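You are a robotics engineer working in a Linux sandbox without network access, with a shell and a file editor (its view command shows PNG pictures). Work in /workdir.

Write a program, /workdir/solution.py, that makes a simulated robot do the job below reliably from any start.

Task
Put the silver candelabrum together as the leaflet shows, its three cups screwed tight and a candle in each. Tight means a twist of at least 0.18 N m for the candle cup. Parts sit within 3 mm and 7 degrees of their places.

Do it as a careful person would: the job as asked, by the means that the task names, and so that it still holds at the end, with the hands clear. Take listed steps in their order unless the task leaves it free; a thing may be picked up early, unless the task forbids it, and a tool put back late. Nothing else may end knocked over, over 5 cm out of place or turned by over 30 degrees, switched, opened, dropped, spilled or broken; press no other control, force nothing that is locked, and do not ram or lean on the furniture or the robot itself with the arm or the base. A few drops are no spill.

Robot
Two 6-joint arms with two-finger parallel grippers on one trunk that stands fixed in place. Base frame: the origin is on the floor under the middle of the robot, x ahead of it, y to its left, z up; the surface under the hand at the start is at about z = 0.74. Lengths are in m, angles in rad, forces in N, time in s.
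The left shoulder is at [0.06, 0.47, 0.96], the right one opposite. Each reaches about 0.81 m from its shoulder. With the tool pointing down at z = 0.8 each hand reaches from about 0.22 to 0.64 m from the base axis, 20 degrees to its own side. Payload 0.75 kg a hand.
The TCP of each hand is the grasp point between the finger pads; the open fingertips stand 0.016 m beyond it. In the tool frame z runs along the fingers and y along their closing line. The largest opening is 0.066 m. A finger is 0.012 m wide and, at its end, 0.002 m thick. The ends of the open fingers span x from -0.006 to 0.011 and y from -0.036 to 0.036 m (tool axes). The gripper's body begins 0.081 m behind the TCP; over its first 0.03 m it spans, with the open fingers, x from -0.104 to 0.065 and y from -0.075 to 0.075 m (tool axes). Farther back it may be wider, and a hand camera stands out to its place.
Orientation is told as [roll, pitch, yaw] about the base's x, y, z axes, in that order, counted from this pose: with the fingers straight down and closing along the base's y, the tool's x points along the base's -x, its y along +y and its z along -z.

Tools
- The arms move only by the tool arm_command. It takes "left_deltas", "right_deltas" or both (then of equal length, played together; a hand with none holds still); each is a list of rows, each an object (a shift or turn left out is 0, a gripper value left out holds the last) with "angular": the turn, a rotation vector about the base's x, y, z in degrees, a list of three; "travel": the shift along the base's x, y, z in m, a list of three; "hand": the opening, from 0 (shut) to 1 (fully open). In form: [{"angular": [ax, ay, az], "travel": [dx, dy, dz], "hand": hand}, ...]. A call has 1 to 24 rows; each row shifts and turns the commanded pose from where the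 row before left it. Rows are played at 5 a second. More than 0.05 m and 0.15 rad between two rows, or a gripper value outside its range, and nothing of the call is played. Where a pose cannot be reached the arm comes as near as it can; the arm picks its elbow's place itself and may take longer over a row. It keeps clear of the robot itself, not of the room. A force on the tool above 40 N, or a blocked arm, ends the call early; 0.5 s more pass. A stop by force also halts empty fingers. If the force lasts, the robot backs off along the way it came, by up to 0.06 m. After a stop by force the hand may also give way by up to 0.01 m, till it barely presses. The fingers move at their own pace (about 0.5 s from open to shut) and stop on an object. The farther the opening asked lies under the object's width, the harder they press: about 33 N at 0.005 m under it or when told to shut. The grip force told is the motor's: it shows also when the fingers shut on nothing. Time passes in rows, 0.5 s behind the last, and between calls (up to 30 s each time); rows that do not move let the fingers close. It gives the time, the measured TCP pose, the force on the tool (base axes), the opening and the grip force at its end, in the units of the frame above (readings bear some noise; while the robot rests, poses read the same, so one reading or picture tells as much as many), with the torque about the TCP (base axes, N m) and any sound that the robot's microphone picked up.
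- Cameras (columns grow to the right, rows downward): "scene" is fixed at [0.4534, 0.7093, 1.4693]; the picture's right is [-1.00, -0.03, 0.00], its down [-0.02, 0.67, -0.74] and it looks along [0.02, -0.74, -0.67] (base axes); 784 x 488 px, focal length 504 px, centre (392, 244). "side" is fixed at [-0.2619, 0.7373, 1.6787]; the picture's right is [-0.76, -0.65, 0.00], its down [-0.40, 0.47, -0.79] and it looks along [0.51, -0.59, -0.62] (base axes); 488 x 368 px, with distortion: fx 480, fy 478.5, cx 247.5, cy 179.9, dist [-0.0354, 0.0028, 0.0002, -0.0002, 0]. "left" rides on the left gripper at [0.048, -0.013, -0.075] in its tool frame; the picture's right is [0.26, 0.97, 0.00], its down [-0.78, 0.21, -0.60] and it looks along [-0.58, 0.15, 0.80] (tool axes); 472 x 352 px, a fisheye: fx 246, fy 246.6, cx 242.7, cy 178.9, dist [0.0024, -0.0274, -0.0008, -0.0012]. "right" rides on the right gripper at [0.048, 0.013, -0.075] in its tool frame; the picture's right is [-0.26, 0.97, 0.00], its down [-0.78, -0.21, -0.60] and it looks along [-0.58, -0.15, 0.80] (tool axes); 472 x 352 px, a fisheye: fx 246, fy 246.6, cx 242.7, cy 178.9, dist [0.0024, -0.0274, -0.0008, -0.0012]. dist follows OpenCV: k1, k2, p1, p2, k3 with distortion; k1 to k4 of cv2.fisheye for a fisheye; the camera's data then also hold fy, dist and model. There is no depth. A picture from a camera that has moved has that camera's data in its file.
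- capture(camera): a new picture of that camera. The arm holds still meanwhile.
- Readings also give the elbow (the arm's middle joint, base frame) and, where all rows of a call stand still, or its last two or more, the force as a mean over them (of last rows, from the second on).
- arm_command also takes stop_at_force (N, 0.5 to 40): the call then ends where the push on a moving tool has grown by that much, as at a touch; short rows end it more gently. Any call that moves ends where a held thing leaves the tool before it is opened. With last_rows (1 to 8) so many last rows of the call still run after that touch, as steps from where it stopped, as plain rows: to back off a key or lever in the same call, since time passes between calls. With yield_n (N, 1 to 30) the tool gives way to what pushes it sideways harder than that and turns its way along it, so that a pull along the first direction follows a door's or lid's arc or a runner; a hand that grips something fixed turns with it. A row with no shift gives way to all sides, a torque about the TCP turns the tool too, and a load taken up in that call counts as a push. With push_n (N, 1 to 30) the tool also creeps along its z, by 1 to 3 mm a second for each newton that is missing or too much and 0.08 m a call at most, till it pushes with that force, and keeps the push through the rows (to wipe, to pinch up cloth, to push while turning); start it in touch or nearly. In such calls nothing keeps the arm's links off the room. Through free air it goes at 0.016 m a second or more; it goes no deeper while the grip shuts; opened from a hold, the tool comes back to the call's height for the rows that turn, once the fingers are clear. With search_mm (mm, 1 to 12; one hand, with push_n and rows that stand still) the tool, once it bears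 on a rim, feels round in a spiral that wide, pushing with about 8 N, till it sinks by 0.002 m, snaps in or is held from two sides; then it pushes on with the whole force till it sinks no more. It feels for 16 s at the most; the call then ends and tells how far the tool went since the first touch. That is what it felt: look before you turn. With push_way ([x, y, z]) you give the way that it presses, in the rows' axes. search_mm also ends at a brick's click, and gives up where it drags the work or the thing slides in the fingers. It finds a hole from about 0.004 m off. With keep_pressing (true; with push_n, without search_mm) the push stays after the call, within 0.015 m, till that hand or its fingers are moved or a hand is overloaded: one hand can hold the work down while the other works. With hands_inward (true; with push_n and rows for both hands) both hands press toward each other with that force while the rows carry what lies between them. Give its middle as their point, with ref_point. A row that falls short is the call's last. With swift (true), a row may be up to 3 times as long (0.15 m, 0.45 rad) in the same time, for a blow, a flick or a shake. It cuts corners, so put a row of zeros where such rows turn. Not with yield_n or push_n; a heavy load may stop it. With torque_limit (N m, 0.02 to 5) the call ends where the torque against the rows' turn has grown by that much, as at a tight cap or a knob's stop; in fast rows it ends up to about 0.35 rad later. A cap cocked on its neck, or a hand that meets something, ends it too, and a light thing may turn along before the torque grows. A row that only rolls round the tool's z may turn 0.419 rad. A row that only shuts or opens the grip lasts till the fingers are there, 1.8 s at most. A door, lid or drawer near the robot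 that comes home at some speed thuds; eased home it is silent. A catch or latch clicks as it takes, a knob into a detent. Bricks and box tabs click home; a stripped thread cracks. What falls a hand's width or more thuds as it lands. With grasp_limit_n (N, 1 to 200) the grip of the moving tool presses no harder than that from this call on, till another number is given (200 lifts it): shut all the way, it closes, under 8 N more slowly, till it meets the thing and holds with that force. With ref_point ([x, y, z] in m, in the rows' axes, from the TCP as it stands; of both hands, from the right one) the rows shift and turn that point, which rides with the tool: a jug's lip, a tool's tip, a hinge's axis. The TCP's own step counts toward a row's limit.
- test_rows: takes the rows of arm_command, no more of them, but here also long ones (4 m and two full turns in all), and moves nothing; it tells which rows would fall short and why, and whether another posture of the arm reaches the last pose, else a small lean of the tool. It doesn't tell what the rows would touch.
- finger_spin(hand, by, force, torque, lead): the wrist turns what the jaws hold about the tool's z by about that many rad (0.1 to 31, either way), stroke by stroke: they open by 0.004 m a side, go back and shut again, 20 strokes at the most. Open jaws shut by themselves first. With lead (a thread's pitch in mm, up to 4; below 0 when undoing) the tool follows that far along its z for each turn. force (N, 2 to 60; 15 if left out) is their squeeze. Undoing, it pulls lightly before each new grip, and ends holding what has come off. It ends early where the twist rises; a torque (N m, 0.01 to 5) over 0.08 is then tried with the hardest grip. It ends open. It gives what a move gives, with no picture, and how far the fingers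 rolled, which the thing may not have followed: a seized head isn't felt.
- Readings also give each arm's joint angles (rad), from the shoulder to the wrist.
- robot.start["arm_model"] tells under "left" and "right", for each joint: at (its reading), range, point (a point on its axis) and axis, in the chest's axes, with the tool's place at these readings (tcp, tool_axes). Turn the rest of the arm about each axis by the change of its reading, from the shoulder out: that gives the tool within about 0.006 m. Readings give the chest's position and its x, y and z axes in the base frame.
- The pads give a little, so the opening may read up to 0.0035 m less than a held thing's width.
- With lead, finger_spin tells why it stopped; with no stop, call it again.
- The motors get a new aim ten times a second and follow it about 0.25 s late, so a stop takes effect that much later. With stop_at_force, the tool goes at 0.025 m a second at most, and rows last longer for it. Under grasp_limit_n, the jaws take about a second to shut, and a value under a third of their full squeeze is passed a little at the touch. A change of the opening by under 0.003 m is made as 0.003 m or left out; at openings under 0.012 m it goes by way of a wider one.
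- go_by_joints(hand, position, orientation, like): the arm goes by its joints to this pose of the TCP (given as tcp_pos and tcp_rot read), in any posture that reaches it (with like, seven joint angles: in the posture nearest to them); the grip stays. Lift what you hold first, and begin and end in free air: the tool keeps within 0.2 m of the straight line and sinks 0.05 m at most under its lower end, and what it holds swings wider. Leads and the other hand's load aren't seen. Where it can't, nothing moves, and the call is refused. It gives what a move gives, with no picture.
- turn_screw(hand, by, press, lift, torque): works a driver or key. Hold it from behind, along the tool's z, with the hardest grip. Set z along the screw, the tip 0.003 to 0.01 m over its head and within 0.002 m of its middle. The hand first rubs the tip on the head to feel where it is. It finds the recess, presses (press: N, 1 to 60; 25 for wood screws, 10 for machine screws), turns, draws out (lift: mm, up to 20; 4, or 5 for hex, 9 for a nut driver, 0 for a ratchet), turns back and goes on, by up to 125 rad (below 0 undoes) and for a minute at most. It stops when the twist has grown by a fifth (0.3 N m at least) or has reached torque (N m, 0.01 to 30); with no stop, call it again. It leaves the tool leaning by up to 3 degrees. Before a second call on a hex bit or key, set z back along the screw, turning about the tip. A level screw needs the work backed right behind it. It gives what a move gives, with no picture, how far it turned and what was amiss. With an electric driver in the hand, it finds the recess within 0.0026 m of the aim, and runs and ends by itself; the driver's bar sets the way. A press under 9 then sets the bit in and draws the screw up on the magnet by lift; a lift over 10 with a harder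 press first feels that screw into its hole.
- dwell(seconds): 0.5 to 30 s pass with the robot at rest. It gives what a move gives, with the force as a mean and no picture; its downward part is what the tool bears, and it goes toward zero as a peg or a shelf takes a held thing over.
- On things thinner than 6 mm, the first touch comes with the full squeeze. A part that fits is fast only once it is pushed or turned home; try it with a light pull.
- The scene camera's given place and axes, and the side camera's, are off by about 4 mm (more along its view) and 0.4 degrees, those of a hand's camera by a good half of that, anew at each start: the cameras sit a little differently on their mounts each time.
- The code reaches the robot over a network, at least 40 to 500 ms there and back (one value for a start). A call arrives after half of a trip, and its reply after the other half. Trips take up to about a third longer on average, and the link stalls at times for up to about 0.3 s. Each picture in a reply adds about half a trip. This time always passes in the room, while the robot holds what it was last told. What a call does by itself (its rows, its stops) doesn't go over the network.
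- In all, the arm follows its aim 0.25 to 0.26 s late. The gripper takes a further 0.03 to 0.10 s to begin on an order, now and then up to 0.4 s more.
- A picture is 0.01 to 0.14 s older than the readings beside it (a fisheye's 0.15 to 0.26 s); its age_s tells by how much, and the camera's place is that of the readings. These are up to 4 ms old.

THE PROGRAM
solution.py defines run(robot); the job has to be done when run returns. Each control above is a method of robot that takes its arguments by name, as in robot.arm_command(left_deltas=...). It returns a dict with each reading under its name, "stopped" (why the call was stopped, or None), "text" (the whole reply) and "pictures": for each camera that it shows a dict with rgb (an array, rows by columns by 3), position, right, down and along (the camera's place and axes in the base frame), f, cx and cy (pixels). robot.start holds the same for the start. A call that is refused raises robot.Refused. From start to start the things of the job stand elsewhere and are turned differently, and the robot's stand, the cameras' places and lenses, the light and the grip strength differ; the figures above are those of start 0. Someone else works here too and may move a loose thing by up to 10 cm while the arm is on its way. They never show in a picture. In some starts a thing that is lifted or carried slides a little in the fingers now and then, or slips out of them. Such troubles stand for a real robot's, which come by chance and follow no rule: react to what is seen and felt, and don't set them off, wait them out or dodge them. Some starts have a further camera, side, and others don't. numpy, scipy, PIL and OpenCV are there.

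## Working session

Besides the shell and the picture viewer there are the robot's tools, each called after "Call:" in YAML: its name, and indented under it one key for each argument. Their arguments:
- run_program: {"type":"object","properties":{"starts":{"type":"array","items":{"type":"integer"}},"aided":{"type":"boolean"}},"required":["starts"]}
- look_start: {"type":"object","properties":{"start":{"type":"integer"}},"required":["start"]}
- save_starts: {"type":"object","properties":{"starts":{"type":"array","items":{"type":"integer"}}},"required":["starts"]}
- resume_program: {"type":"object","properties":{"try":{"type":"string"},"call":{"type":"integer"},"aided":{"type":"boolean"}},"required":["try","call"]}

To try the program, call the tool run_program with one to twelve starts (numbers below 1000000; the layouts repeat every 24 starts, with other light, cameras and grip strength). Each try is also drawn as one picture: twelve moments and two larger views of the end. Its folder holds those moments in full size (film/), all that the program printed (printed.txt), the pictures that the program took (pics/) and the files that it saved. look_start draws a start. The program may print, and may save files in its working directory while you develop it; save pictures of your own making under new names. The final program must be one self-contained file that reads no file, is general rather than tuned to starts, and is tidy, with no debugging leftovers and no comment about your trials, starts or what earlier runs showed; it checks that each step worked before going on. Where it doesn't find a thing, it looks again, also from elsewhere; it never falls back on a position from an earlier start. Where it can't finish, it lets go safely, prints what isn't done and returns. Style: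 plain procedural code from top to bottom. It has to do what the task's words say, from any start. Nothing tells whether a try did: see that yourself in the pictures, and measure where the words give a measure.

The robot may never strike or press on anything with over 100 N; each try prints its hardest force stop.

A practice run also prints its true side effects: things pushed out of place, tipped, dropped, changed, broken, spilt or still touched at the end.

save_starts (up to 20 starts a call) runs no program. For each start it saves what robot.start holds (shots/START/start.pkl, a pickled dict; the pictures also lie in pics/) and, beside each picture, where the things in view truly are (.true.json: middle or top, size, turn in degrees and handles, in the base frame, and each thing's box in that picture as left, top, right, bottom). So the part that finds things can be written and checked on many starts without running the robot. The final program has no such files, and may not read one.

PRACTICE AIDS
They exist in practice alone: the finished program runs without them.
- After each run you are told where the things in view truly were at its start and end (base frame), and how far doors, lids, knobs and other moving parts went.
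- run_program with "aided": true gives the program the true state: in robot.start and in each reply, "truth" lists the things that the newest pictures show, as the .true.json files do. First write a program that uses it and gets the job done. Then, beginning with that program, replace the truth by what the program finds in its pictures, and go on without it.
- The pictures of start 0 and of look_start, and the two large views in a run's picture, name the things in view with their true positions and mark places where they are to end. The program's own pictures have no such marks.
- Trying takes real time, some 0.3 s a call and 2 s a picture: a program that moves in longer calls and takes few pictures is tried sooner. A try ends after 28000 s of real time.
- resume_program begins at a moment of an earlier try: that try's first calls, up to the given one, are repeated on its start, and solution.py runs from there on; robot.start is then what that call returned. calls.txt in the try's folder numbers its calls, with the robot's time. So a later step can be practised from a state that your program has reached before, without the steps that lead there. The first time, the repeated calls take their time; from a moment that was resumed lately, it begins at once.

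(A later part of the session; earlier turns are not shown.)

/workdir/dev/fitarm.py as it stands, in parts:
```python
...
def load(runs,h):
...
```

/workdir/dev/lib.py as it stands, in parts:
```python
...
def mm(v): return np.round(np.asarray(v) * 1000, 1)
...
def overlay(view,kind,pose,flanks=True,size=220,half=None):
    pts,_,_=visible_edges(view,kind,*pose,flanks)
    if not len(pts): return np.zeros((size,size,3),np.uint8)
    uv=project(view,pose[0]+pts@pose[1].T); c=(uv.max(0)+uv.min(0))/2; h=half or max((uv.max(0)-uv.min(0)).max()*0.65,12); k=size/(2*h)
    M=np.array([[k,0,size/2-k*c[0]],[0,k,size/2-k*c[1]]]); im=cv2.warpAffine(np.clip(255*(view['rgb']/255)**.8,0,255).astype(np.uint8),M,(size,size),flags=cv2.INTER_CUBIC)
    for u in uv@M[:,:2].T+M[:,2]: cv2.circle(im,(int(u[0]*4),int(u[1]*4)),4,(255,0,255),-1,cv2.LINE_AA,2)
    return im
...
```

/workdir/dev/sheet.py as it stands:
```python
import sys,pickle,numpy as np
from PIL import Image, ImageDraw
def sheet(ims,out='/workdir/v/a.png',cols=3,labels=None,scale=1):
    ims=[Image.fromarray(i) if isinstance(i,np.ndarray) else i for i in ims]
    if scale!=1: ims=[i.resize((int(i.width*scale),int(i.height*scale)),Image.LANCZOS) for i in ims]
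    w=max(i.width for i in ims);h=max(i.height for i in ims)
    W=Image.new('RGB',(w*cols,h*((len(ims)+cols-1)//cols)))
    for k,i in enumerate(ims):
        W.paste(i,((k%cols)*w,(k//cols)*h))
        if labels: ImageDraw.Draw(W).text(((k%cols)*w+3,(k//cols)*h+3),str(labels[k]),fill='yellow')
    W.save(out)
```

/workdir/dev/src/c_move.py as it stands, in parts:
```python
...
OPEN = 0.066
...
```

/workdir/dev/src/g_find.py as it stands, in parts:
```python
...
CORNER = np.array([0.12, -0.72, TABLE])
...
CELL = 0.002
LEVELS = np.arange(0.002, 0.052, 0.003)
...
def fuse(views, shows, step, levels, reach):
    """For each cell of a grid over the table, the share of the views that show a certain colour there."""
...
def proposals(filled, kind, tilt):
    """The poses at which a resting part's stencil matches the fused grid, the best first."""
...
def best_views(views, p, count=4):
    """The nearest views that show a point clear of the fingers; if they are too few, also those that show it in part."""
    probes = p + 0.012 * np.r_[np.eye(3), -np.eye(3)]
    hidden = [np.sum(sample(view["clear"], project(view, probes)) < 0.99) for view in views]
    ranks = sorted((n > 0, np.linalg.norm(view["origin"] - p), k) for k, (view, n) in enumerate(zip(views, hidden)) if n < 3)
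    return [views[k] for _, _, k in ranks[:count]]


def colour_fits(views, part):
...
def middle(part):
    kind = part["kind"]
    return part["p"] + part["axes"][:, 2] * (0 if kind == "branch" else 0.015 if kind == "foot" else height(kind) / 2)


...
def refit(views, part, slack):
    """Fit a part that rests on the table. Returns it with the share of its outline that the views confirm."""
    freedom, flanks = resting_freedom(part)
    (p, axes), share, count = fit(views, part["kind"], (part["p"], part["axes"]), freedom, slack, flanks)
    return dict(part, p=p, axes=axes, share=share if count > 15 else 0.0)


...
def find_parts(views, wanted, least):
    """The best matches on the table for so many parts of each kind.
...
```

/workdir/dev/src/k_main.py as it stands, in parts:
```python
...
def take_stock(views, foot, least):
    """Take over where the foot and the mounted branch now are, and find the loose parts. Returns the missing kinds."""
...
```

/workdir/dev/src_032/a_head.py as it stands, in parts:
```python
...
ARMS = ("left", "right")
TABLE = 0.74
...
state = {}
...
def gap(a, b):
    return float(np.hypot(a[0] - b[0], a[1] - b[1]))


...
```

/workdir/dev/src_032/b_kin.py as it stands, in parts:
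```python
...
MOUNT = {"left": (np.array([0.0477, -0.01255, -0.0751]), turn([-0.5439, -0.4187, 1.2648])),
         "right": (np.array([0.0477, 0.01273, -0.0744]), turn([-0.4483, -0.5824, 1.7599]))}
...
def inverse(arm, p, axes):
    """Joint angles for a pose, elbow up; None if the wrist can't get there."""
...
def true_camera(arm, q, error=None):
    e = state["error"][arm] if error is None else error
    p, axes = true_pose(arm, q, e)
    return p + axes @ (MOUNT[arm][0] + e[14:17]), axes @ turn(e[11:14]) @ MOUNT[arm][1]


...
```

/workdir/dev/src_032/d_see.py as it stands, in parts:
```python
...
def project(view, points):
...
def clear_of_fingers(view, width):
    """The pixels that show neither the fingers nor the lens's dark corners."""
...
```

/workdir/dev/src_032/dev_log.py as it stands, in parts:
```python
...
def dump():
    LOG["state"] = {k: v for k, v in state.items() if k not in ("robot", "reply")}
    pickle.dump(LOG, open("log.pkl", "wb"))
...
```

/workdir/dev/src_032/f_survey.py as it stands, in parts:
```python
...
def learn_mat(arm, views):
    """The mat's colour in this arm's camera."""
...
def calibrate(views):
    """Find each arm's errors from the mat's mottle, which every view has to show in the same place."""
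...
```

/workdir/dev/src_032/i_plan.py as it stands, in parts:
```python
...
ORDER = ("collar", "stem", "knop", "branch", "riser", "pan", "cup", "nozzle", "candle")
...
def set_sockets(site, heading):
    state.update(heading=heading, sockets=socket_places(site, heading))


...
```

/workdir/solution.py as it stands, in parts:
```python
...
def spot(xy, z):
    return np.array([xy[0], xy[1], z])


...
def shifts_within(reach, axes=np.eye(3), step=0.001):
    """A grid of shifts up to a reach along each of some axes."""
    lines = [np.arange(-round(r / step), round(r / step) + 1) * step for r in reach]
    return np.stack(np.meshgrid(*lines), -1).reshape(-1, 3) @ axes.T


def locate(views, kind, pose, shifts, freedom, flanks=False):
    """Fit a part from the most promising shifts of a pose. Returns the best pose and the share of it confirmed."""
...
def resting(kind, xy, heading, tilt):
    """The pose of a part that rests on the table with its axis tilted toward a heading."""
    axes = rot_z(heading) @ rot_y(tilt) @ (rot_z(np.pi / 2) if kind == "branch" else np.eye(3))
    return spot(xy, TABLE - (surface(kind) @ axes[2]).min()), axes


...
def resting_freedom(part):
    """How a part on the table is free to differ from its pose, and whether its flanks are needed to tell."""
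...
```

```bash
cd /workdir && cat dev/src/dev_log.py; cat dev/lib.py; sed -n 322,385p solution.py; cat runs/035_start131/pics/$(ls runs/035_start131/pics | grep json | sort -n | sed -n 200p)
```

```text
import pickle, time, sys, traceback, copy
np.set_printoptions(precision=4, suppress=True, linewidth=200)
LOG = {"views": [], "fits": [], "ckpt": {}, "calls": 0}
OUT = open("out.txt", "w")
def note(*a): print("%6.1f %4d" % (state["reply"].get("t", 0), LOG["calls"]), *a, file=OUT, flush=True)
def mm(v): return np.round(np.asarray(v) * 1000, 1)
def logged(view):
    view["id"] = len(LOG["views"])
    LOG["views"].append(dict({k: view[k] for k in ("arm", "q", "lens")}, width=opening(view["arm"]), call=LOG["calls"], truth=state["reply"].get("truth"), png=cv2.imencode(".png", view["rgb"].astype(np.uint8))[1]))
    return view
def keep(views, kind, start, pose, share, count):
    LOG["fits"].append(dict(views=[(v["id"], v["origin"], v["axes"], np.packbits(v["clear"] > 0.5)) for v in views], kind=kind, start=start, pose=pose, share=share, count=count,
                            who=[f.name for f in traceback.extract_stack()[-3:-1]], call=LOG["calls"]))
def checkpoint():
    LOG["ckpt"][LOG["calls"]] = copy.deepcopy({k: v for k, v in state.items() if k not in ("robot", "reply", "room", "floor", "tops")})
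    note("CKPT", "cpu %.0f" % time.process_time())
def dump():
    LOG["state"] = {k: v for k, v in state.items() if k not in ("robot", "reply")}
    pickle.dump(LOG, open("log.pkl", "wb"))
class Counted:
    def __init__(self, robot): self.robot, self.start, self.Refused = robot, robot.start, robot.Refused
    def __getattr__(self, name):
        def call(**kw):
            LOG["calls"] += 1
            return getattr(self.robot, name)(**kw)
        return call
def restore(robot, folder, call):
    old = pickle.load(open("/workdir/runs/%s/log.pkl" % folder, "rb"))
    state.update(old["state"]); state.update(old["ckpt"][call]); state.update(robot=robot, reply=robot.start); LOG["calls"] = call
real_run = main = run
def run(robot):
    try: main(Counted(robot))
    except BaseException: note(traceback.format_exc()); print("CRASH")
    note("END", state.get("done") and len(state["done"]), state.get("tight"), "cpu %.0f" % time.process_time()); dump()
import sys,pickle,json,glob
sys.path.insert(0,'/workdir/dev')
for f in ('a_head','b_kin','c_move','d_see','e_shape','f_survey','g_find','h_room','i_plan','j_act','k_main'): exec(open(f'/workdir/dev/src/{f}.py').read())
import vis
from sheet import sheet
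np.set_printoptions(precision=4, suppress=True, linewidth=200)
CAL=pickle.load(open('/workdir/dev/cal.pkl','rb'))
def truecam(l,s):
    c=vis.camera(l['pic']); h=l['cam']
    if h in ARMS:
        state['reply']=l['r']; q=read_joints(h); c['o'],c['R']=true_camera(h,q,CAL[s,h]); c['q']=q
    return c
def ortho(c,o,u,v,nu,nv,res):
    a,b=np.meshgrid((np.arange(nu)-nu/2+.5)*res,(nv/2-.5-np.arange(nv))*res)
    P=o+a[...,None]*u+b[...,None]*v
    return np.clip(vis.sample(c['img'],vis.project(c,P)),0,255).astype(np.uint8)
def grid(im,res,step=0.01):
    im=im.copy(); nv,nu=im.shape[:2]; k=step/res
    for i in range(-40,41):
        for j in range(-40,41):
            x,y=int(round(nu/2+i*k)),int(round(nv/2+j*k))
            if 0<=x<nu and 0<=y<nv: cv2.circle(im,(x,y),2 if i%5==0 and j%5==0 else 1,(255,0,255) if i and j else (0,255,255),-1)
    return im
def note(*a): print(*a)
def mm(v): return np.round(np.asarray(v) * 1000, 1)
def view_of(l):
    state['reply']=l['r']; return make_view(l['cam'],l['pic'])
def use_cal(s): state['error']={h:CAL[s,h].copy() for h in ARMS}
def overlay(view,kind,pose,flanks=True,size=220,half=None):
    pts,_,_=visible_edges(view,kind,*pose,flanks)
    if not len(pts): return np.zeros((size,size,3),np.uint8)
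    uv=project(view,pose[0]+pts@pose[1].T); c=(uv.max(0)+uv.min(0))/2; h=half or max((uv.max(0)-uv.min(0)).max()*0.65,12); k=size/(2*h)
    M=np.array([[k,0,size/2-k*c[0]],[0,k,size/2-k*c[1]]]); im=cv2.warpAffine(np.clip(255*(view['rgb']/255)**.8,0,255).astype(np.uint8),M,(size,size),flags=cv2.INTER_CUBIC)
    for u in uv@M[:,:2].T+M[:,2]: cv2.circle(im,(int(u[0]*4),int(u[1]*4)),4,(255,0,255),-1,cv2.LINE_AA,2)
    return im
def load_survey(run,cal=None):
    L=pickle.load(open(f'/workdir/runs/{run}/log.pkl','rb')); state['mat']={}
    state['error']=cal or {h:np.zeros(17) for h in ARMS}
    V=[view_of(l) for l in L if l['cam'] in ARMS][:32]
    for h in ARMS: learn_mat(h,[v for v in V if v['arm']==h])
    T={}
    for l in L[:33]:
        for t in l['truth'] or []: T.setdefault((t['name'],tuple(t['centre'])),t)
    return V,list(T.values())
def kind_of(t): return [k for k in list(SECTION)+['branch'] if k in t['name'].split()[-1]][0] if t['name'].split()[-1] in list(SECTION)+['branch'] else None
CAL2=pickle.load(open('/workdir/dev/cal2.pkl','rb'))
def cal_survey(s): return load_survey(f'012_start{s}',{h:CAL2[s,h].copy() for h in ARMS})
def top(a): return np.ascontiguousarray(a[::-1,::-1])
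def load_log(run):
    L=pickle.load(open(f'/workdir/runs/{run}/log.pkl','rb')); state.update(L.get('state',{})); return L
def log_view(L,i,rec=None):
    v=L['views'][i]; view=dict(v,rgb=cv2.imdecode(v['png'],1))
    view['origin'],view['axes']=true_camera(v['arm'],v['q']); view['clear']=clear_of_fingers(view,v['width'])
    if rec: view['origin'],view['axes']=rec[1],rec[2]; view['clear']=np.unpackbits(rec[3]).reshape(352,472).astype(np.float32)
    return view
def gam(a): return np.clip(255*(np.asarray(a)/255)**.8,0,255).astype(np.uint8)
def fit_views(L,f): return [log_view(L,r[0],r) for r in f['views']]
def show_fits(L,a,b,size=300):
    ims=[];names=[]
    for f in L['fits']:
        if a<=f['call']<=b:
            for v in fit_views(L,f): ims.append(overlay(v,f['kind'],f['pose'],size=size)); names.append('%d %s %s %.2f'%(f['call'],f['who'][0][:8],f['kind'],f['share']))
    return ims,names
def show_views(L,a,b,cols=3,scale=1):
    ids=[i for i,v in enumerate(L['views']) if a<=v['call']<=b]
    sheet([gam(log_view(L,i)['rgb']) for i in ids],labels=[L['views'][i]['call'] for i in ids],cols=cols,scale=scale)
def keep(*a): pass
def checkpoint(): pass
# ---------------------------------------------------------------- pictures

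FINGER_TIP = np.array([[x, y, z] for z, xs, ys in ((0.016, (-0.003, 0.008), (0.0005, 0.002)),
                                                   (-0.034, (-0.018, 0.021), (0.001, 0.018)),
                                                   (-0.060, (-0.024, 0.028), (0.0015, 0.018)))
                       for x in xs for y in ys])
KNUCKLE = np.array([[x, y, z] for z, xs, ys in ((-0.033, (-0.018, 0.019), (0.002, 0.026)),
                                                (-0.044, (-0.020, 0.027), (0.002, 0.028)),
                                                (-0.072, (-0.024, 0.028), (0.002, 0.032)))
                    for x in xs for y in ys])


def project(view, points):
    x, y, z = np.moveaxis((points - view["origin"]) @ view["axes"], -1, 0)
    fx, fy, cx, cy, k1, k2, k3, k4 = view["lens"]
    radius = np.hypot(x, y) + 1e-12
    angle = np.minimum(np.arctan2(radius, z), 1.5)
    square = angle * angle
    scale = angle * (1 + square * (k1 + square * (k2 + square * (k3 + square * k4)))) / radius
    return np.stack([fx * scale * x + cx, fy * scale * y + cy], -1)


def sample(image, pixels):
    flat = pixels.reshape(-1, 2).astype(np.float32)
    padded = np.concatenate([flat, np.zeros((512 - len(flat) % 512, 2), np.float32)]).reshape(-1, 512, 2)
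    values = cv2.remap(image.astype(np.float32, copy=False), padded, None, cv2.INTER_LINEAR)
    return values.reshape(-1, *image.shape[2:])[:len(flat)].reshape(*pixels.shape[:-1], *image.shape[2:])


def blurred(view, sigma):
    return cv2.GaussianBlur(view["rgb"].astype(np.float32), (0, 0), sigma)


def within_lens(view):
    mask = np.zeros(view["rgb"].shape[:2], np.uint8)
    cv2.circle(mask, (int(view["lens"][2]), int(view["lens"][3])), 244, 1, -1)
    mask[:4] = mask[-4:] = mask[:, :4] = mask[:, -4:] = 0
    return mask.astype(np.float32)


def clear_of_fingers(view, width):
    """The pixels that show neither the fingers nor the lens's dark corners."""
    mask = np.ones(view["rgb"].shape[:2], np.uint8)
    p, axes = true_pose(view["arm"], view["q"])
    for side in (1, -1):
        for corners in (FINGER_TIP, KNUCKLE):
            corners = (corners + [0, width / 2, 0]) * [1, side, 1]
            between = (corners[:, None, None] + np.linspace(0, 1, 5)[:, None] * (corners - corners[:, None])[:, :, None])
            pixels = project(view, p + between.reshape(-1, 3) @ axes.T)
            cv2.fillConvexPoly(mask, cv2.convexHull(np.round(pixels).astype(np.int32)), 0)
    return cv2.erode(mask, np.ones((5, 5), np.uint8)) * within_lens(view)


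def make_view(arm, picture):
    view = {"arm": arm, "q": read_joints(arm), "rgb": picture["rgb"],
            "lens": (picture["f"], picture["fy"], picture["cx"], picture["cy"], *picture["dist"][:4])}
    view["origin"], view["axes"] = true_camera(arm, view["q"])
    view["clear"] = clear_of_fingers(view, opening(arm))
    return view


def take_view(arm):
    return make_view(arm, state["robot"].capture(camera=arm)["pictures"][arm])

{"position": [0.1769, 0.4403, 1.1272], "right": [0.4922, 0.8697, -0.0339], "down": [0.5797, -0.2984, 0.7581], "along": [0.6493, -0.3929, -0.6512], "f": 246.0, "cx": 242.7, "cy": 178.9, "fy": 246.6, "dist": [0.0024, -0.0274, -0.0008, -0.0012], "model": "fisheye", "age_s": 0.21}
```

```bash
cd /workdir && sed -n 1,126p solution.py; ls runs/035_start131/pics/*.png | xargs -n1 basename | sort -n | sed 's/.png//; s/_left/L/; s/_right/R/' | tr '\n' ' ' | fold -w 220 | head -14; nproc
```

```text
"""Put the silver candelabrum together with two soft arms, three cameras and no depth."""
import functools
import itertools
from collections import Counter

import cv2
import numpy as np
from scipy import ndimage
from scipy.optimize import least_squares
from scipy.spatial.transform import Rotation

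ARMS = ("left", "right")
TABLE = 0.74
UP = np.array([0.0, 0.0, 1.0])
state = {}


def unit(v):
    return v / (np.linalg.norm(v, axis=-1, keepdims=True) + 1e-12)


def turn(vector):
    return Rotation.from_rotvec(vector).as_matrix()


def turn_between(before, after):
    return Rotation.from_matrix(after @ before.T).as_rotvec()


def rot_y(a):
    c, s = np.cos(a), np.sin(a)
    return np.array([[c, 0, s], [0, 1, 0], [-s, 0, c]])


def rot_z(a):
    c, s = np.cos(a), np.sin(a)
    return np.array([[c, -s, 0], [s, c, 0], [0, 0, 1]])


def spot(xy, z):
    return np.array([xy[0], xy[1], z])


def gap(a, b):
    return float(np.hypot(a[0] - b[0], a[1] - b[1]))


def other(arm):
    return "left" if arm == "right" else "right"


# ---------------------------------------------------------------- arm geometry

SHOULDER = {"left": np.array([0.06, 0.47, 0.96]), "right": np.array([0.06, -0.47, 0.96])}
UPPER_ARM = np.array([0.0596, 0.0, 0.3])
FOREARM = 0.3
HAND = 0.1997
DOWN = np.diag([-1.0, 1.0, -1.0])
JOINT_LOW = np.array([-2.9, -1.6, 0.38, -2.95, 0.26, -2.95])
JOINT_HIGH = np.array([2.9, 1.212, 2.7, 2.95, 2.14, 2.95])
MOUNT = {"left": (np.array([0.0477, -0.01255, -0.0751]), turn([-0.5439, -0.4187, 1.2648])),
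         "right": (np.array([0.0477, 0.01273, -0.0744]), turn([-0.4483, -0.5824, 1.7599]))}


def attitude(azimuth, lean=0.0, roll=0.0):
    """Fingers down, leaning toward an azimuth, then rolled about their own axis."""
    return rot_z(azimuth) @ rot_y(-lean) @ DOWN @ rot_z(roll)


def bearing(arm, p):
    return float(np.arctan2(p[1] - SHOULDER[arm][1], p[0] - SHOULDER[arm][0]))


def links(arm, q):
    """Elbow, wrist and the tool's axes at these joint angles."""
    upper = rot_z(q[0]) @ rot_y(q[1])
    fore = upper @ rot_y(q[2])
    elbow = SHOULDER[arm] + upper @ UPPER_ARM
    return elbow, elbow + FOREARM * fore[:, 2], fore @ rot_z(q[3]) @ rot_y(q[4]) @ rot_z(q[5])


def forward(arm, q):
    _, wrist, axes = links(arm, q)
    return wrist + HAND * axes[:, 2], axes


def inverse(arm, p, axes):
    """Joint angles for a pose, elbow up; None if the wrist can't get there."""
    w = p - HAND * axes[:, 2] - SHOULDER[arm]
    upper, crank = np.linalg.norm(UPPER_ARM), np.arctan2(UPPER_ARM[0], UPPER_ARM[2])
    cosine = (w @ w - upper ** 2 - FOREARM ** 2) / (2 * upper * FOREARM)
    if cosine > 1:
        return None
    bend = np.arccos(cosine)
    yaw = np.arctan2(w[1], w[0])
    pitch = np.arctan2(np.hypot(w[0], w[1]), w[2]) - np.arctan2(FOREARM * np.sin(bend), upper + FOREARM * cosine)
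    m = (rot_z(yaw) @ rot_y(pitch + bend)).T @ axes
    return np.array([yaw, pitch - crank, bend + crank, np.arctan2(m[1, 2], m[0, 2]),
                     np.arccos(np.clip(m[2, 2], -1, 1)), np.arctan2(m[2, 1], -m[2, 0])])


def true_pose(arm, q, error=None):
    """Where the tool really is. error: joint zeros (6), tilt (2) and shift (3) of the arm, camera mount (6)."""
    e = state["error"][arm] if error is None else error
    p, axes = forward(arm, q + e[:6])
    tilt = turn([e[6], e[7], 0.0])
    return SHOULDER[arm] + e[8:11] + tilt @ (p - SHOULDER[arm]), tilt @ axes


def true_camera(arm, q, error=None):
    e = state["error"][arm] if error is None else error
    p, axes = true_pose(arm, q, e)
    return p + axes @ (MOUNT[arm][0] + e[14:17]), axes @ turn(e[11:14]) @ MOUNT[arm][1]


def joints_for(arm, p, axes, slack=0.0):
    """Joint readings at which the tool is really at this pose; None near a limit or a singular posture."""
    e = state["error"][arm]
    tilt = turn([e[6], e[7], 0.0])
    q = inverse(arm, SHOULDER[arm] + tilt.T @ (p - SHOULDER[arm] - e[8:11]), tilt.T @ axes)
    if q is None:
        return None
    q = q - e[:6]
    return q if (q > JOINT_LOW - slack).all() and (q < JOINT_HIGH + slack).all() else None


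000L 000R 000_scene 000_side 012L 015L 017L 020L 022L 025L 027L 031L 033L 036L 038L 041L 043L 046L 048L 051L 055R 057R 060R 062R 065R 067R 070R 074R 076R 079R 081R 084R 086R 089R 091R 093R 099R 110R 113R 117R 126R 135R 1
48R 158R 168R 180L 188L 190L 192L 211L 215L 222L 224L 226L 241L 245L 252L 254L 257L 273L 277L 291L 293L 295L 325L 327L 331L 341L 343L 345L 359L 366R 377R 379R 381R 396R 399R 408R 410R 412R 422R 425R 439L 441L 443L 445L 4
47L 449L 451L 455L 457L 459L 461L 463L 465L 467L 469L 471L 474R 476R 479R 481R 483R 485R 487R 490R 492R 494R 496R 498R 500R 502R 504R 507R 510R 520R 523R 525R 537R 540R 558L 560L 562L 564L 566L 568L 570L 573L 575L 577L 5
79L 581L 584L 586L 588L 590L 593R 595R 597R 599R 601R 603R 605R 608R 610R 612R 614R 617R 619R 621R 623R 625R 628L 630L 632L 635L 637L 639L 641L 644L 646L 648L 650L 652L 654L 656L 658L 660L 663R 665R 667R 670R 672R 674R 6
76R 679R 681R 683R 685R 687R 689R 691R 693R 695R 699L 701L 703L 705L 707L 709L 711L 714L 716L 718L 720L 722L 724L 726L 728L 730L 733R 735R 738R 740R 742R 744R 746R 749R 751R 753R 755R 757R 759R 761R 763R 765R 769R 780R 7
82R 784R 872R 895R 899R 901R 903R 910R 912R 914R 981R 996R 1004L 1006L 1008L 1010L 1012L 1014L 1016L 1019L 1021L 1023L 1025L 1027L 1030L 1032L 1034L 1036L 1039R 1041R 1043R 1045R 1047R 1049R 1051R 1054R 1056R 1058R 1060R
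 1062R 1064R 1066R 1068R 1070R 1074L 1085L 1087L 1089L 1091L 1093L 1095L 1097L 1100L 1102L 1104L 1106L 1108L 1110L 1112L 1114L 1116L 1119R 1121R 1123R 1125R 1127R 1129R 1131R 1135R 1137R 1139R 1141R 1143R 1145R 1147R 114
9R 1151R 1154L 1156L 1158L 1160L 1162L 1164L 1166L 1169L 1171L 1173L 1175L 1177L 1180L 1182L 1184L 1186L 1189R 1191R 1193R 1195R 1197R 1199R 1201R 1204R 1206R 1208R 1210R 1212R 1214R 1216R 1218R 1220R 1223L 1225L 1227L 1
230L 1232L 1234L 1236L 1239L 1241L 1243L 1245L 1247L 1249L 1251L 1253L 1255L 1258R 1260R 1262R 1264R 1266R 1268R 1270R 1273R 1275R 1277R 1279R 1281R 1283R 1285R 1287R 1293L 1295L 1297L 1299L 1301L 1303L 1305L 1308L 1310L
 1312L 1314L 1316L 1318L 1320L 1322L 1324L 1327R 1329R 1331R 1333R 1335R 1337R 1339R 1342R 1344R 1346R 1348R 1350R 1352R 1354R 1356R 1358R 1362L 1364L 1366L 1368L 1370L 1372L 1374L 1377L 1379L 1381L 1383L 1385L 1387L 138
9L 1391L 1393L 1396R 1398R 1400R 1402R 1404R 1406R 1408R 1411R 1413R 1415R 1417R 1419R 1421R 1423R 1425R 1427R 1431L 1433L 1435L 1437L 1439L 1441L 1443L 1446L 1448L 1450L 1452L 1454L 1456L 1458L 1460L 1462L 1465R 1467R 1
469R 1471R 1473R 1475R 1477R 1480R 1482R 1484R 1486R 1488R 1490R 1492R 1494R 1500L 1502L 1504L 1506L 1508L 1510L 1512L 1515L 1517L 1519L 1521L 1523L 1525L 1527L 1529L 1531L 1534R 1536R 1538R 1540R 1542R 1544R 1546R 1549R
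 1551R 1553R 1555R 1557R 1559R 1561R 1563R 1565R 1568L 1570L 1573L 1575L 1577L 1579L 1581L 1584L 1586L 1588L 1590L 1592L 1594L 1596L 1598L 1600L 1603R 1605R 1607R 1609R 1611R 1613R 1615R 1618R 1620R 1622R 1624R 1626R 162
8R 1630R 1632R 1634R 1637L 1639L 1641L 1643L 1646L 1648L 1650L 1653L 1655L 1657L 1659L 1661L 1663L 1665L 1667L 1669L 1672R 1674R 1676R 1678R 1680R 1682R 1684R 1687R 1689R 1691R 1693R 1695R 1697R 1699R 1701R 1706L 1708L 1
2
```

```bash
cd /workdir && cat > dev/pics.py <<'E'
exec(open('/workdir/dev/lib.py').read())
import os
def pic_view(path,width=OPEN):
    arm=path.split('_')[-1][:-4]; j=json.load(open(path[:-4]+'.json'))
    R=np.array([j['right'],j['down'],j['along']]).T; u,_,vt=np.linalg.svd(R); R=u@vt
    axes=R@MOUNT[arm][1].T; p=np.array(j['position'])-axes@MOUNT[arm][0]
    q=inverse(arm,p,axes)
    view=dict(arm=arm,q=q,rgb=cv2.imread(path)[...,::-1].copy(),lens=(j['f'],j['fy'],j['cx'],j['cy'],*j['dist'][:4]),n=int(os.path.basename(path).split('_')[0]))
    view['origin'],view['axes']=true_camera(arm,q); view['clear']=clear_of_fingers(view,width); view['id']=view['n']
    return view
def pic_views(run,a,b):
    ps=[p for p in glob.glob(f'/workdir/runs/{run}/pics/*.png') if p[:-4].split('_')[-1] in ARMS and a<=int(os.path.basename(p).split('_')[0])<=b]
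    return [pic_view(p) for p in sorted(ps,key=lambda p:int(os.path.basename(p).split('_')[0]))]
def first_survey(run):
    f=f'/workdir/dev/cache_{run}.pkl'
    if os.path.exists(f): state.update(pickle.load(open(f,'rb'))); return pic_views(run,1,400)[:32]
    state.update(mat={},error={h:np.zeros(17) for h in ARMS})
    V=pic_views(run,1,400)[:32]
    for h in ARMS: learn_mat(h,[v for v in V if v['arm']==h])
    print('cal',calibrate(V))
    pickle.dump({k:state[k] for k in ('mat','error')},open(f,'wb')); return V
def brief(parts):
    for p in parts: print('  ',p['kind'],mm(p['p']),'tilt %.0f'%np.degrees(np.arccos(np.clip(p['axes'][2,2],-1,1))),'share %.2f merit %.2f'%(p.get('share',0),p.get('merit',0)))
E
cat > /tmp/t1.py <<'E'
exec(open('/workdir/dev/pics.py').read())
import time
run='035_start131'
V0=first_survey(run)
state.update(done=[(k,0) for k in ORDER[:5]]+[('pan',i) for i in range(3)],unsure=None,tried=[],corrected=[],doubted=[],busy='right')
set_sockets(np.array([0.361,-0.066,TABLE]),np.radians(-39))
for a,b,least in ((558,625,0.7),(558,695,0.66),(558,765,0.62)):
    t=time.time(); V=pic_views(run,a,b)
    foot=find_parts(V,{'foot':1},least)[0]
    print(a,b,len(V),take_stock(V,foot,least),time.time()-t); brief(state['loose'])
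E
python3 /tmp/t1.py
```

```text
calibrate 1524 [0.5 0.8 1.4] 0.52
calibrate 1977 [0.4 0.8 1.3] 0.54
calibrate 3005 [0.5 0.9 1.5] 0.57
calibrate 3149 [0.4 0.8 1.4] 0.58
cal 0.0008017323143720398Traceback (most recent call last):
  File "/tmp/t1.py", line 10, in <module>
    print(a,b,len(V),take_stock(V,foot,least),time.time()-t); brief(state['loose'])
                     ~~~~~~~~~~^^^^^^^^^^^^^^
  File "<string>", line 15, in take_stock
  File "<string>", line 316, in find_heading
KeyError: 'tight'
```

```bash
cd /workdir && sed -i "s/doubted=\[\],busy='right')/doubted=[],busy='right',tight=set())/" /tmp/t1.py && python3 /tmp/t1.py; sed -n 1797,1853p solution.py
```

```text
   pans [0.5  0.3  0.14]
found [('cup', [439.5, -399.6], 1.0, 0.8), ('candle', [524.5, -487.5], 1.0, 0.83), ('nozzle', [308.2, -422.6], 1.0, 0.84), ('cup', [419.8, -308.2], 1.0, 0.74), ('nozzle', [513.7, -327.1], 1.0, 0.86), ('nozzle', [415.5, -218.3], 1.0, 0.82), ('candle', [713.8, -333.5], 1.0, 0.85), ('candle', [633.9, -220.5], 1.0, 0.81), ('foot', [360.7, -75.5], 1.0, 0.43)]
558 625 32 ['cup'] 27.10896611213684
   cup [ 439.5 -399.6  739.9] tilt 0 share 0.80 merit 1.24
   candle [ 524.5 -487.5  740.5] tilt 0 share 0.83 merit 1.17
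   nozzle [ 308.2 -422.6  739.5] tilt 0 share 0.84 merit 1.17
   cup [ 419.8 -308.2  739.8] tilt 0 share 0.74 merit 1.16
   nozzle [ 513.7 -327.1  739.3] tilt 0 share 0.86 merit 1.16
   nozzle [ 415.5 -218.3  739.4] tilt 0 share 0.82 merit 1.15
   candle [ 713.8 -333.5  740.3] tilt 0 share 0.85 merit 1.13
   candle [ 633.9 -220.5  740.4] tilt 0 share 0.81 merit 1.11
   pans [0.52 0.23 0.09]
found [('cup', [439.6, -399.8], 1.0, 0.79), ('cup', [420.0, -308.3], 1.0, 0.78), ('nozzle', [308.1, -422.6], 1.0, 0.84), ('candle', [524.5, -487.4], 1.0, 0.82), ('nozzle', [415.7, -218.3], 1.0, 0.82), ('candle', [714.0, -333.3], 1.0, 0.86), ('candle', [634.9, -220.5], 1.0, 0.82), ('nozzle', [513.7, -327.1], 1.0, 0.87), ('foot', [360.7, -75.5], 1.0, 0.49)]
558 695 64 ['cup'] 36.07997131347656
   cup [ 439.6 -399.8  740.1] tilt 0 share 0.79 merit 1.23
   cup [ 420.  -308.3  739.7] tilt 0 share 0.78 merit 1.21
   nozzle [ 308.1 -422.6  739.5] tilt 0 share 0.84 merit 1.17
   candle [ 524.5 -487.4  740.1] tilt 0 share 0.82 merit 1.17
   nozzle [ 415.7 -218.3  739.6] tilt 0 share 0.82 merit 1.15
   candle [ 714.  -333.3  740.1] tilt 0 share 0.86 merit 1.13
   candle [ 634.9 -220.5  739.8] tilt 0 share 0.82 merit 1.11
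   nozzle [ 513.7 -327.1  739.4] tilt 0 share 0.87 merit 0.87
   pans [0.52 0.23 0.09]
found [('cup', [439.5, -399.9], 1.0, 0.81), ('cup', [420.1, -308.3], 1.0, 0.75), ('nozzle', [513.8, -327.1], 1.0, 0.87), ('candle', [524.4, -487.6], 1.0, 0.82), ('nozzle', [308.1, -422.6], 1.0, 0.85), ('nozzle', [416.0, -218.3], 1.0, 0.81), ('candle', [714.3, -333.1], 1.0, 0.86), ('candle', [634.7, -220.3], 1.0, 0.82), ('foot', [360.7, -75.5], 1.0, 0.5)]
558 765 96 ['cup'] 45.460548400878906
   cup [ 439.5 -399.9  739.9] tilt 0 share 0.81 merit 1.25
   cup [ 420.1 -308.3  739.7] tilt 0 share 0.75 merit 1.19
   nozzle [ 513.8 -327.1  739.3] tilt 0 share 0.87 merit 1.18
   candle [ 524.4 -487.6  740.2] tilt 0 share 0.82 merit 1.17
   nozzle [ 308.1 -422.6  739.5] tilt 0 share 0.85 merit 1.17
   nozzle [ 416.  -218.3  739.6] tilt 0 share 0.81 merit 1.16
   candle [ 714.3 -333.1  739.8] tilt 0 share 0.86 merit 1.14
   candle [ 634.7 -220.3  740. ] tilt 0 share 0.82 merit 1.12
def find_heading(views):
    """The mounted branch's heading, the one nearest to the last of the two that look alike, and how well it shows."""
    site, guess = state["sockets"][0], state["heading"]
    ends = [index for index in (1, 2) if ("pan", index) in state["done"]]
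    if not ends:
        swings = sorted(np.radians(np.arange(-90, 90, 4)), key=abs)
        poses = [(site + UP * SEAT["branch"], rot_z(guess + swing)) for swing in swings]
        (_, axes), share = best_fit(views, "branch", poses, loose([0.0007] * 3, [0.005, 0.02, 0.04], rot_z(guess)))
        return np.arctan2(axes[1, 0], axes[0, 0]), share
    headings, scores = guess + np.radians(np.arange(-90, 90)), 0.0
    play = shifts_within([0.004, 0, 0 if 0 in state["tight"] else 0.008], step=0.002)
    for index in ends:
        shifts = np.concatenate([socket_places(site, h)[index] - state["sockets"][index] + play @ rot_z(h).T for h in headings])
        scores += edge_scores(views, "pan", (seated("pan", index)["p"], np.eye(3)), shifts).reshape(len(headings), -1).max(1)
    return headings[scores.argmax()], (scores.max() - np.median(scores)) / len(ends)


def look_at_branch(arm):
    """Find out where the branch points. Returns how well it shows."""
    site = state["sockets"][0]
    top = max([site[2] + ROD_TOP] + [posts(seated(*place))[:, 4].max() for place in state["done"]])
    rise_to(arm, top + 0.06)
    heading, share = find_heading(look_at(arm, site + UP * SEAT["branch"], np.r_[world_now(), [[*site[:2], 0.13, TABLE, top]]]))
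    set_sockets(site, heading)
    return share


def on_seat(views, kind, index):
    """Whether the views show a part on its seat. A screwed cup may have taken its socket along."""
    if kind == "branch":
        return find_heading(views)[1] > 0.22
    place = seated(kind, index)["p"]
    reach = [0.012, 0.012, 0] if kind == "cup" else [0.007, 0.007, 0.008] if kind == "pan" and index else [0.004, 0.004, 0]
    (p, _), share = locate(views, kind, (place, np.eye(3)), shifts_within(reach), loose([0.001, 0.001, 0.002]))
    seen = share > 0.52 * PLAIN[kind]
    if seen and kind == "cup":
        socket_seen(index, p)
    return seen


def withdraw(pick, index):
    """Let a mounted part go and lift the hand. Returns whether the part is seen on its seat."""
    arm, kind = pick["arm"], pick["held"]["kind"]
    part = seated(kind, index)
    over_part = tool(arm)[0][2] - carried(arm, pick["held"]["p"])[2]
    let_go(pick)
    if kind == "branch":
        p, axes = tool(arm)
        if pick["grip"][0][0] == "faces" and not glide(arm, p - 0.04 * unit(spot(axes[:, 2], 0)), axes, 0.006):
            command(arm, [{"travel": (-0.008 * unit(spot(axes[:, 2], 0))).tolist()}] * 5)
        return look_at_branch(arm) > 0.22
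    rise_to(arm, part["p"][2] + over_part + 0.04, rest=2)
    seen = on_seat([take_view(arm)], kind, index)
    rise_to(arm, max(part["p"][2] + height(kind), state["sockets"][index][2] + ROD_TOP) + 0.04)
    return seen or on_seat(look_at(arm, middle(part), np.r_[world_now(), posts(part)]), kind, index)
```

```bash
cd /workdir && cat > /tmp/t2.py <<'E'
exec(open('/workdir/dev/pics.py').read())
run='035_start131'
V0=first_survey(run)
V=pic_views(run,558,765)
metal=fuse(V[:32],not_mat,CELL,LEVELS,0.33)[0]
c=np.array([0.5,-0.565,0.757])
near=best_views(V,c,11)
ims=[]
for v in near:
    u=project(v,c[None])[0]; k=4
    M=np.array([[k,0,150-k*u[0]],[0,k,150-k*u[1]]]); ims.append(gam(cv2.warpAffine(v['rgb'],M,(300,300),flags=cv2.INTER_CUBIC)))
i,j=np.round((c-CORNER)[:2]/CELL).astype(int)
ims.append(cv2.resize(np.dstack([(metal[i-25:i+25,j-25:j+25,l]*255).astype(np.uint8) for l in (2,6,10)]),(300,300),interpolation=0))
sheet(ims,labels=[v['n'] for v in near]+['fused'],cols=6)
for tilt in (0,86,180):
    for rank,(match,(p,axes)) in enumerate(proposals(metal,'cup',tilt)):
        if rank>90: break
        part=dict(kind='cup',p=p,axes=axes)
        if gap(middle(part),c)<0.04:
            n=best_views(V[:32],middle(part),4); f=refit(n,refit(n,part,0.005),0.003)
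            print(tilt,rank,'%.2f'%match,mm(middle(part)),axes[:,2],'->',mm(middle(f)),f['axes'][:,2],f['share'],colour_fits(n,f),[v['n'] for v in n])
E
python3 /tmp/t2.py
```

```text
0 2 0.65 [ 472. -554.  758.] [0. 0. 1.] -> [ 471.  -553.3  758.1] [0. 0. 1.] 0.23182866558398815 True [621, 619, 595, 623]
0 35 0.35 [ 486. -552.  758.] [0. 0. 1.] -> [ 483.1 -551.   757.9] [0. 0. 1.] 0.12170257289975721 True [621, 619, 595, 623]
86 0 0.82 [ 478.7 -551.4  756.7] [-0.9636  0.2582  0.0698] -> [ 478.9 -551.6  756.4] [-0.9579  0.2386  0.1598] 0.22776416167497376 True [621, 619, 595, 623]
86 7 0.76 [ 471.6 -555.   756.7] [0.8639 0.4988 0.0698] -> [ 472.7 -552.7  756.8] [0.9589 0.28   0.0453] 0.2736360336827613 True [621, 619, 595, 623]
86 11 0.75 [ 479.3 -552.7  756.7] [-0.7054 -0.7054  0.0698] -> [ 481.  -555.9  756.5] [-0.731  -0.6759  0.0938] 0.17611157439066408 True [621, 619, 595, 623]
86 16 0.71 [ 473.3 -552.6  756.7] [ 0.9636 -0.2582  0.0698] -> [ 472.2 -555.   756.8] [ 0.9843 -0.1744  0.0254] 0.2074046897554036 True [621, 619, 595, 623]
86 17 0.70 [ 473.  -551.6  756.7] [ 0.4988 -0.8639  0.0698] -> [ 473.  -551.1  756.7] [ 0.6205 -0.7767  0.1084] 0.1768034588352009 True [621, 619, 595, 623]
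86 20 0.69 [ 475.3 -555.3  756.7] [-0.7054  0.7054  0.0698] -> [ 476.6 -552.5  756.8] [-0.8106  0.5708  0.1305] 0.18623332615802315 True [621, 619, 595, 623]
86 22 0.68 [ 476.  -558.   756.7] [0.     0.9976 0.0698] -> [ 476.5 -560.1  756.6] [-0.1341  0.9898  0.0479] 0.2457737171770861 True [621, 619, 595, 623]
180 1 0.75 [ 476. -552.  758.] [ 0.  0. -1.] -> [ 476.9 -549.6  757.9] [ 0.  0. -1.] 0.24620912662073166 True [621, 619, 595, 623]
```

View /workdir/v/a.png

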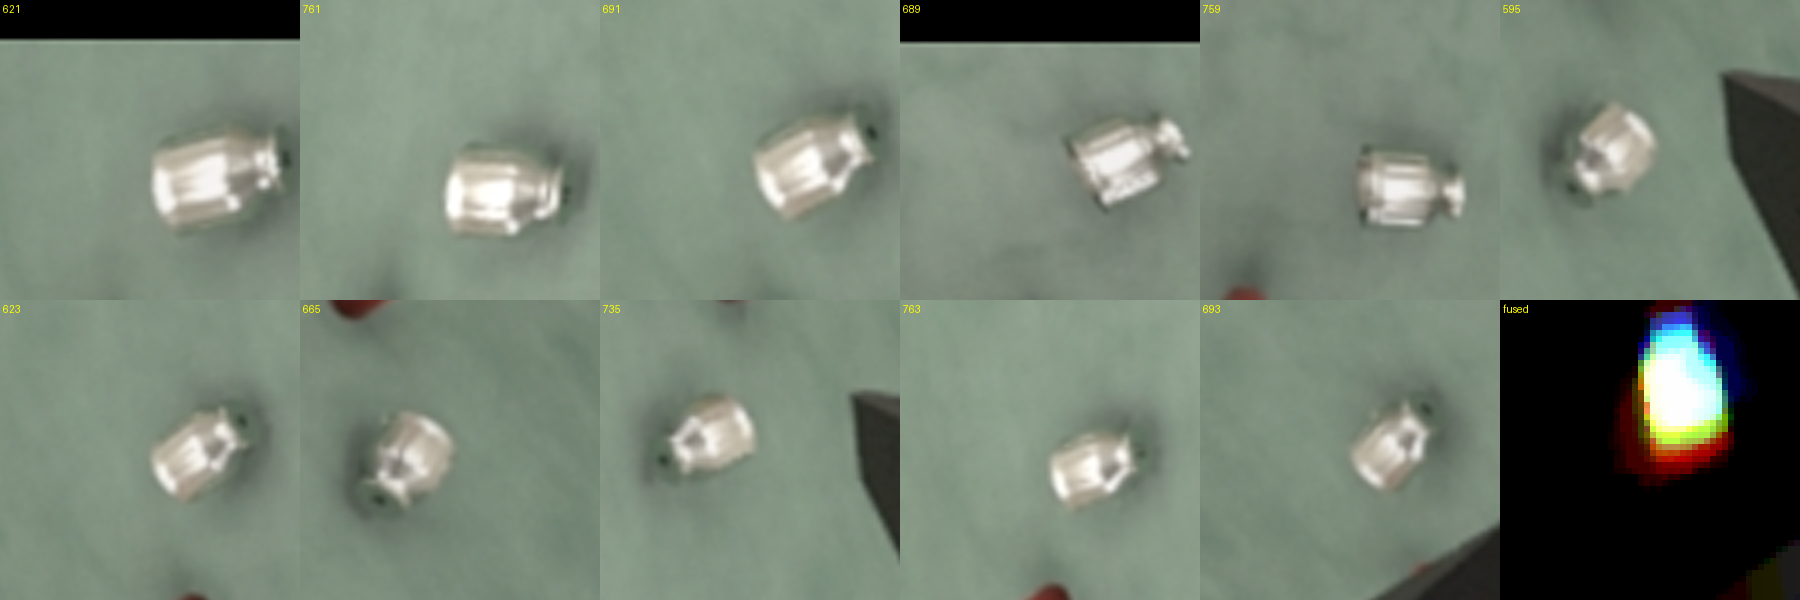

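```bash
cd /workdir && cat > /tmp/t3.py <<'E'
exec(open('/workdir/dev/pics.py').read())
run='035_start131'
V0=first_survey(run)
V=pic_views(run,558,765)
c=np.array([0.475,-0.553,0.757])
near=best_views(V,c,8)
res=[]
for tilt in (70,78,86,94,102):
  for h in np.radians(np.arange(-30,60,10)):
    p,axes=resting('cup',(0,0),h,np.radians(tilt)); p=p+spot(c-(p+axes[:,2]*0.018),0)
    (p,axes),share=locate(near,'cup',(p,axes),shifts_within([0.008,0.008,0]),*resting_freedom(dict(kind='cup',p=p,axes=axes)))
    res.append((share,tilt,np.degrees(h),p,axes))
res.sort(key=lambda r:-r[0])
for r in res[:8]: print('%.2f'%r[0],r[1],r[2],mm(r[3]),r[4][:,2])
_,_,_,p,axes=res[0]
sheet([overlay(v,'cup',(p,axes),size=400,half=24) for v in near],labels=[v['n'] for v in near],cols=4)
E
python3 /tmp/t3.py; sed -n 386,394p solution.py; sed -n 483,601p solution.py
```

```text
0.34 94 10.0 [ 454.8 -562.1  760.7] [ 0.9763  0.1751 -0.1272]
0.33 102 10.0 [ 454.4 -561.8  763.9] [ 0.9677  0.1521 -0.2011]
0.32 86 20.0 [ 455.9 -558.7  755.8] [0.9857 0.1671 0.0225]
0.32 86 10.0 [ 455.9 -558.6  755.9] [0.9858 0.1665 0.0214]
0.32 86 0.0 [ 455.9 -558.5  755.9] [0.9861 0.1647 0.0219]
0.31 102 0.0 [ 454.  -561.2  764. ] [ 0.97    0.1258 -0.2081]
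0.31 78 10.0 [ 456.1 -558.5  755.3] [0.9854 0.1661 0.0385]
0.29 94 20.0 [ 456.6 -565.1  759.5] [ 0.965   0.2559 -0.0569]
# ---------------------------------------------------------------- the parts' shapes

# Half sections in mm as (radius, height): up the outside, then down the inside.
SECTION = {
    "foot": [(62.3, 0), (62.3, 3), (57, 7), (43, 14), (20.3, 23), (20.3, 26), (3, 26), (3, 163.5), (0, 163.5), (0, 0)],
    "collar": [(17.6, 0), (18.2, 3.5), (12, 7), (12, 9), (18.2, 12.5), (17.6, 16), (3.4, 16), (3.4, 0)],
    "stem": [(11, 0), (16, 5), (18.8, 12), (19.2, 19), (17.5, 27), (14, 37), (11, 44), (12, 45), (12, 48),
             (3.4, 48), (3.4, 0)],
    "knop": [(10.2, 0), (14.5, 4), (16.2, 9), (14.5, 14), (10.2, 18), (3.4, 18), (3.4, 0)],
def find_edges(view, points, tangents, outward, window):
    """Search across each predicted edge. Gives the pixels found, the normals and how marked each edge is."""
    pixels = project(view, points)
    along = unit(project(view, points + 1e-4 * tangents) - pixels)
    normals = np.stack([along[:, 1], -along[:, 0]], 1)
    normals *= np.where(((project(view, points + 1e-4 * outward) - pixels) * normals).sum(1) < 0, -1, 1)[:, None]
    steps = np.arange(-window - 1.75, window + 1.76, 0.25)
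    lines = pixels[:, None] + steps[:, None] * normals[:, None]
    colours = (sample(view["rgb"], lines + 0.6 * along[:, None]) + sample(view["rgb"], lines - 0.6 * along[:, None])) / 2
    fall = colours[:, :-6] - colours[:, 6:]
    strength = np.linalg.norm(fall, axis=2) / (np.linalg.norm(colours, axis=2).mean(1, keepdims=True) + 40)
    strength *= np.where(fall[..., 0] > 0.5 * fall[..., 1], 1.0, 0.4)
    steps = steps[3:-3]
    peaks = (strength >= np.roll(strength, 1, 1)) & (strength >= np.roll(strength, -1, 1)) & (np.abs(steps) <= window)
    merit = peaks * np.sqrt(strength) * np.exp(-0.5 * (steps / window) ** 2)
    best = merit.argmax(1)
    top = strength[np.arange(len(best)), best] * (merit.max(1) > 0)
    weights = np.maximum(strength - 0.7 * top[:, None], 0) * (np.abs(steps - steps[best, None]) < 1.1)
    offsets = (weights * steps).sum(1) / (weights.sum(1) + 1e-9)
    return pixels + offsets[:, None] * normals, normals, top ** 2 / (top ** 2 + 0.08 ** 2)


def outline(view, kind, p, axes, flanks):
    eye = (view["origin"] - p) @ axes
    return branch_edges(eye, flanks) if kind == "branch" else round_edges(kind, eye, flanks or kind in SLENDER)


def visible_edges(view, kind, p, axes, flanks):
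    points, tangents, outward = outline(view, kind, p, axes, flanks)
    clear = sample(view["clear"], project(view, p + points @ axes.T)) > 0.99
    return points[clear], tangents[clear], outward[clear]


def contrasts(view):
    """Per pixel, how the colour changes with direction, relative to the brightness: the terms xx, xy and yy."""
    if "contrasts" not in view:
        level = np.linalg.norm(blurred(view, 2.5), axis=2, keepdims=True) + 40
        y, x = (slope / level for slope in np.gradient(blurred(view, 0.8), axis=(0, 1)))
        view["contrasts"] = np.dstack([(x * x).sum(2), (x * y).sum(2), (y * y).sum(2)]).astype(np.float32)
    return view["contrasts"]


def edge_scores(views, kind, pose, shifts, flanks=False):
    """For each shift of a pose, the share of the part's outline that lies along edges in the views."""
    marks, count = 0.0, 0.0
    for view in views:
        points, tangents, _ = outline(view, kind, *pose, flanks)
        placed = pose[0] + shifts[:, None] + points @ pose[1].T
        pixels = project(view, placed)
        x, y = np.moveaxis(unit(project(view, placed + 1e-4 * tangents @ pose[1].T) - pixels), -1, 0)
        xx, xy, yy = np.moveaxis(sample(contrasts(view), pixels), -1, 0)
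        marked, clear = np.maximum((xx - yy) * (y * y - x * x) - 4 * xy * x * y, 0), sample(view["clear"], pixels)
        marks, count = marks + (clear * marked / (marked + 0.025 ** 2)).sum(1), count + clear.sum(1)
    return marks / (count + 0.3 * np.max(count) + 5)


def fit(views, kind, pose, freedom, slack=0.004, flanks=False):
    """Move a part's outline onto the edges in the views.

    freedom: rows of (shift, turn about the part's origin) in the base's axes, each one standard deviation long.
    slack: how far off the pose may be. Returns the pose, the share of the outline confirmed and its count of points.
    """
    x = np.zeros(len(freedom) + 1)

    def posed(values):
        step = values[:-1] @ freedom
        return pose[0] + step[:3], turn(step[3:]) @ pose[1]

    share, count = 0.0, 0
    for narrowing in (1.0, 0.6, 0.3, 0.0, 0.0):
        poses = [posed(x)] + [posed(x + 0.01 * step) for step in np.eye(len(x))[:-1]]
        p, axes = poses[0]
        rows = []
        for view in views:
            points, tangents, outward = visible_edges(view, kind, p, axes, flanks)
            if len(points) < 6:
                continue
            window = float(np.clip(narrowing * slack * view["lens"][0] / np.linalg.norm(view["origin"] - p), 1.5, 16))
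            found, normals, marked = find_edges(view, p + points @ axes.T, tangents @ axes.T, outward @ axes.T, window)
            misses = np.array([((project(view, a + points @ b.T) - found) * normals).sum(1) for a, b in poses])
            slopes = np.c_[(misses[1:] - misses[0]).T / 0.01, np.full(len(points), 0.25)]
            rows.append((misses[0] + 0.25 * x[-1], slopes, marked, np.full(len(points), window)))
        if not rows:
            return pose, 0.0, 0
        misses, slopes, marked, windows = (np.concatenate(column) for column in zip(*rows))
        step = np.zeros(len(x))
        for spread in (0.8, 0.5, 0.3, 0.3):
            weights = marked / (1 + ((misses + slopes @ step) / (spread * windows)) ** 2) ** 2
            step = -np.linalg.solve(slopes.T * weights @ slopes + np.eye(len(x)), slopes.T * weights @ misses + x)
        x += step
        share, count = float(np.mean(marked * np.exp(-((misses + slopes @ step) / 0.8) ** 2))), len(misses)
    return posed(x), share, count


def loose(shift, spin=(0, 0, 0), axes=np.eye(3), about=np.zeros(3)):
    """Freedom to shift along and turn about some axes, the turns through a point measured from the part's origin."""
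    rows = [np.r_[size * axis, 0, 0, 0] for size, axis in zip(shift, axes.T) if size]
    rows += [size * np.r_[np.cross(about, axis), axis] for size, axis in zip(spin, axes.T) if size]
    return np.array(rows)


def shifts_within(reach, axes=np.eye(3), step=0.001):
    """A grid of shifts up to a reach along each of some axes."""
    lines = [np.arange(-round(r / step), round(r / step) + 1) * step for r in reach]
    return np.stack(np.meshgrid(*lines), -1).reshape(-1, 3) @ axes.T


def locate(views, kind, pose, shifts, freedom, flanks=False):
    """Fit a part from the most promising shifts of a pose. Returns the best pose and the share of it confirmed."""
    scores = edge_scores(views, kind, pose, shifts, flanks) - 2 * np.linalg.norm(shifts, axis=1).clip(0, 0.015)
    fits = []
    for _ in range(3):
        best = scores.argmax()
        found, share, count = fit(views, kind, (pose[0] + shifts[best], pose[1]), freedom, 0.0015, flanks)
        fits.append((scores[best] + share, found, share * min(count / 20, 1)))
        scores[np.linalg.norm(shifts - shifts[best], axis=1) < 0.0025] = -1
    _, found, share = max(fits, key=lambda option: option[0])
    return found, share
```

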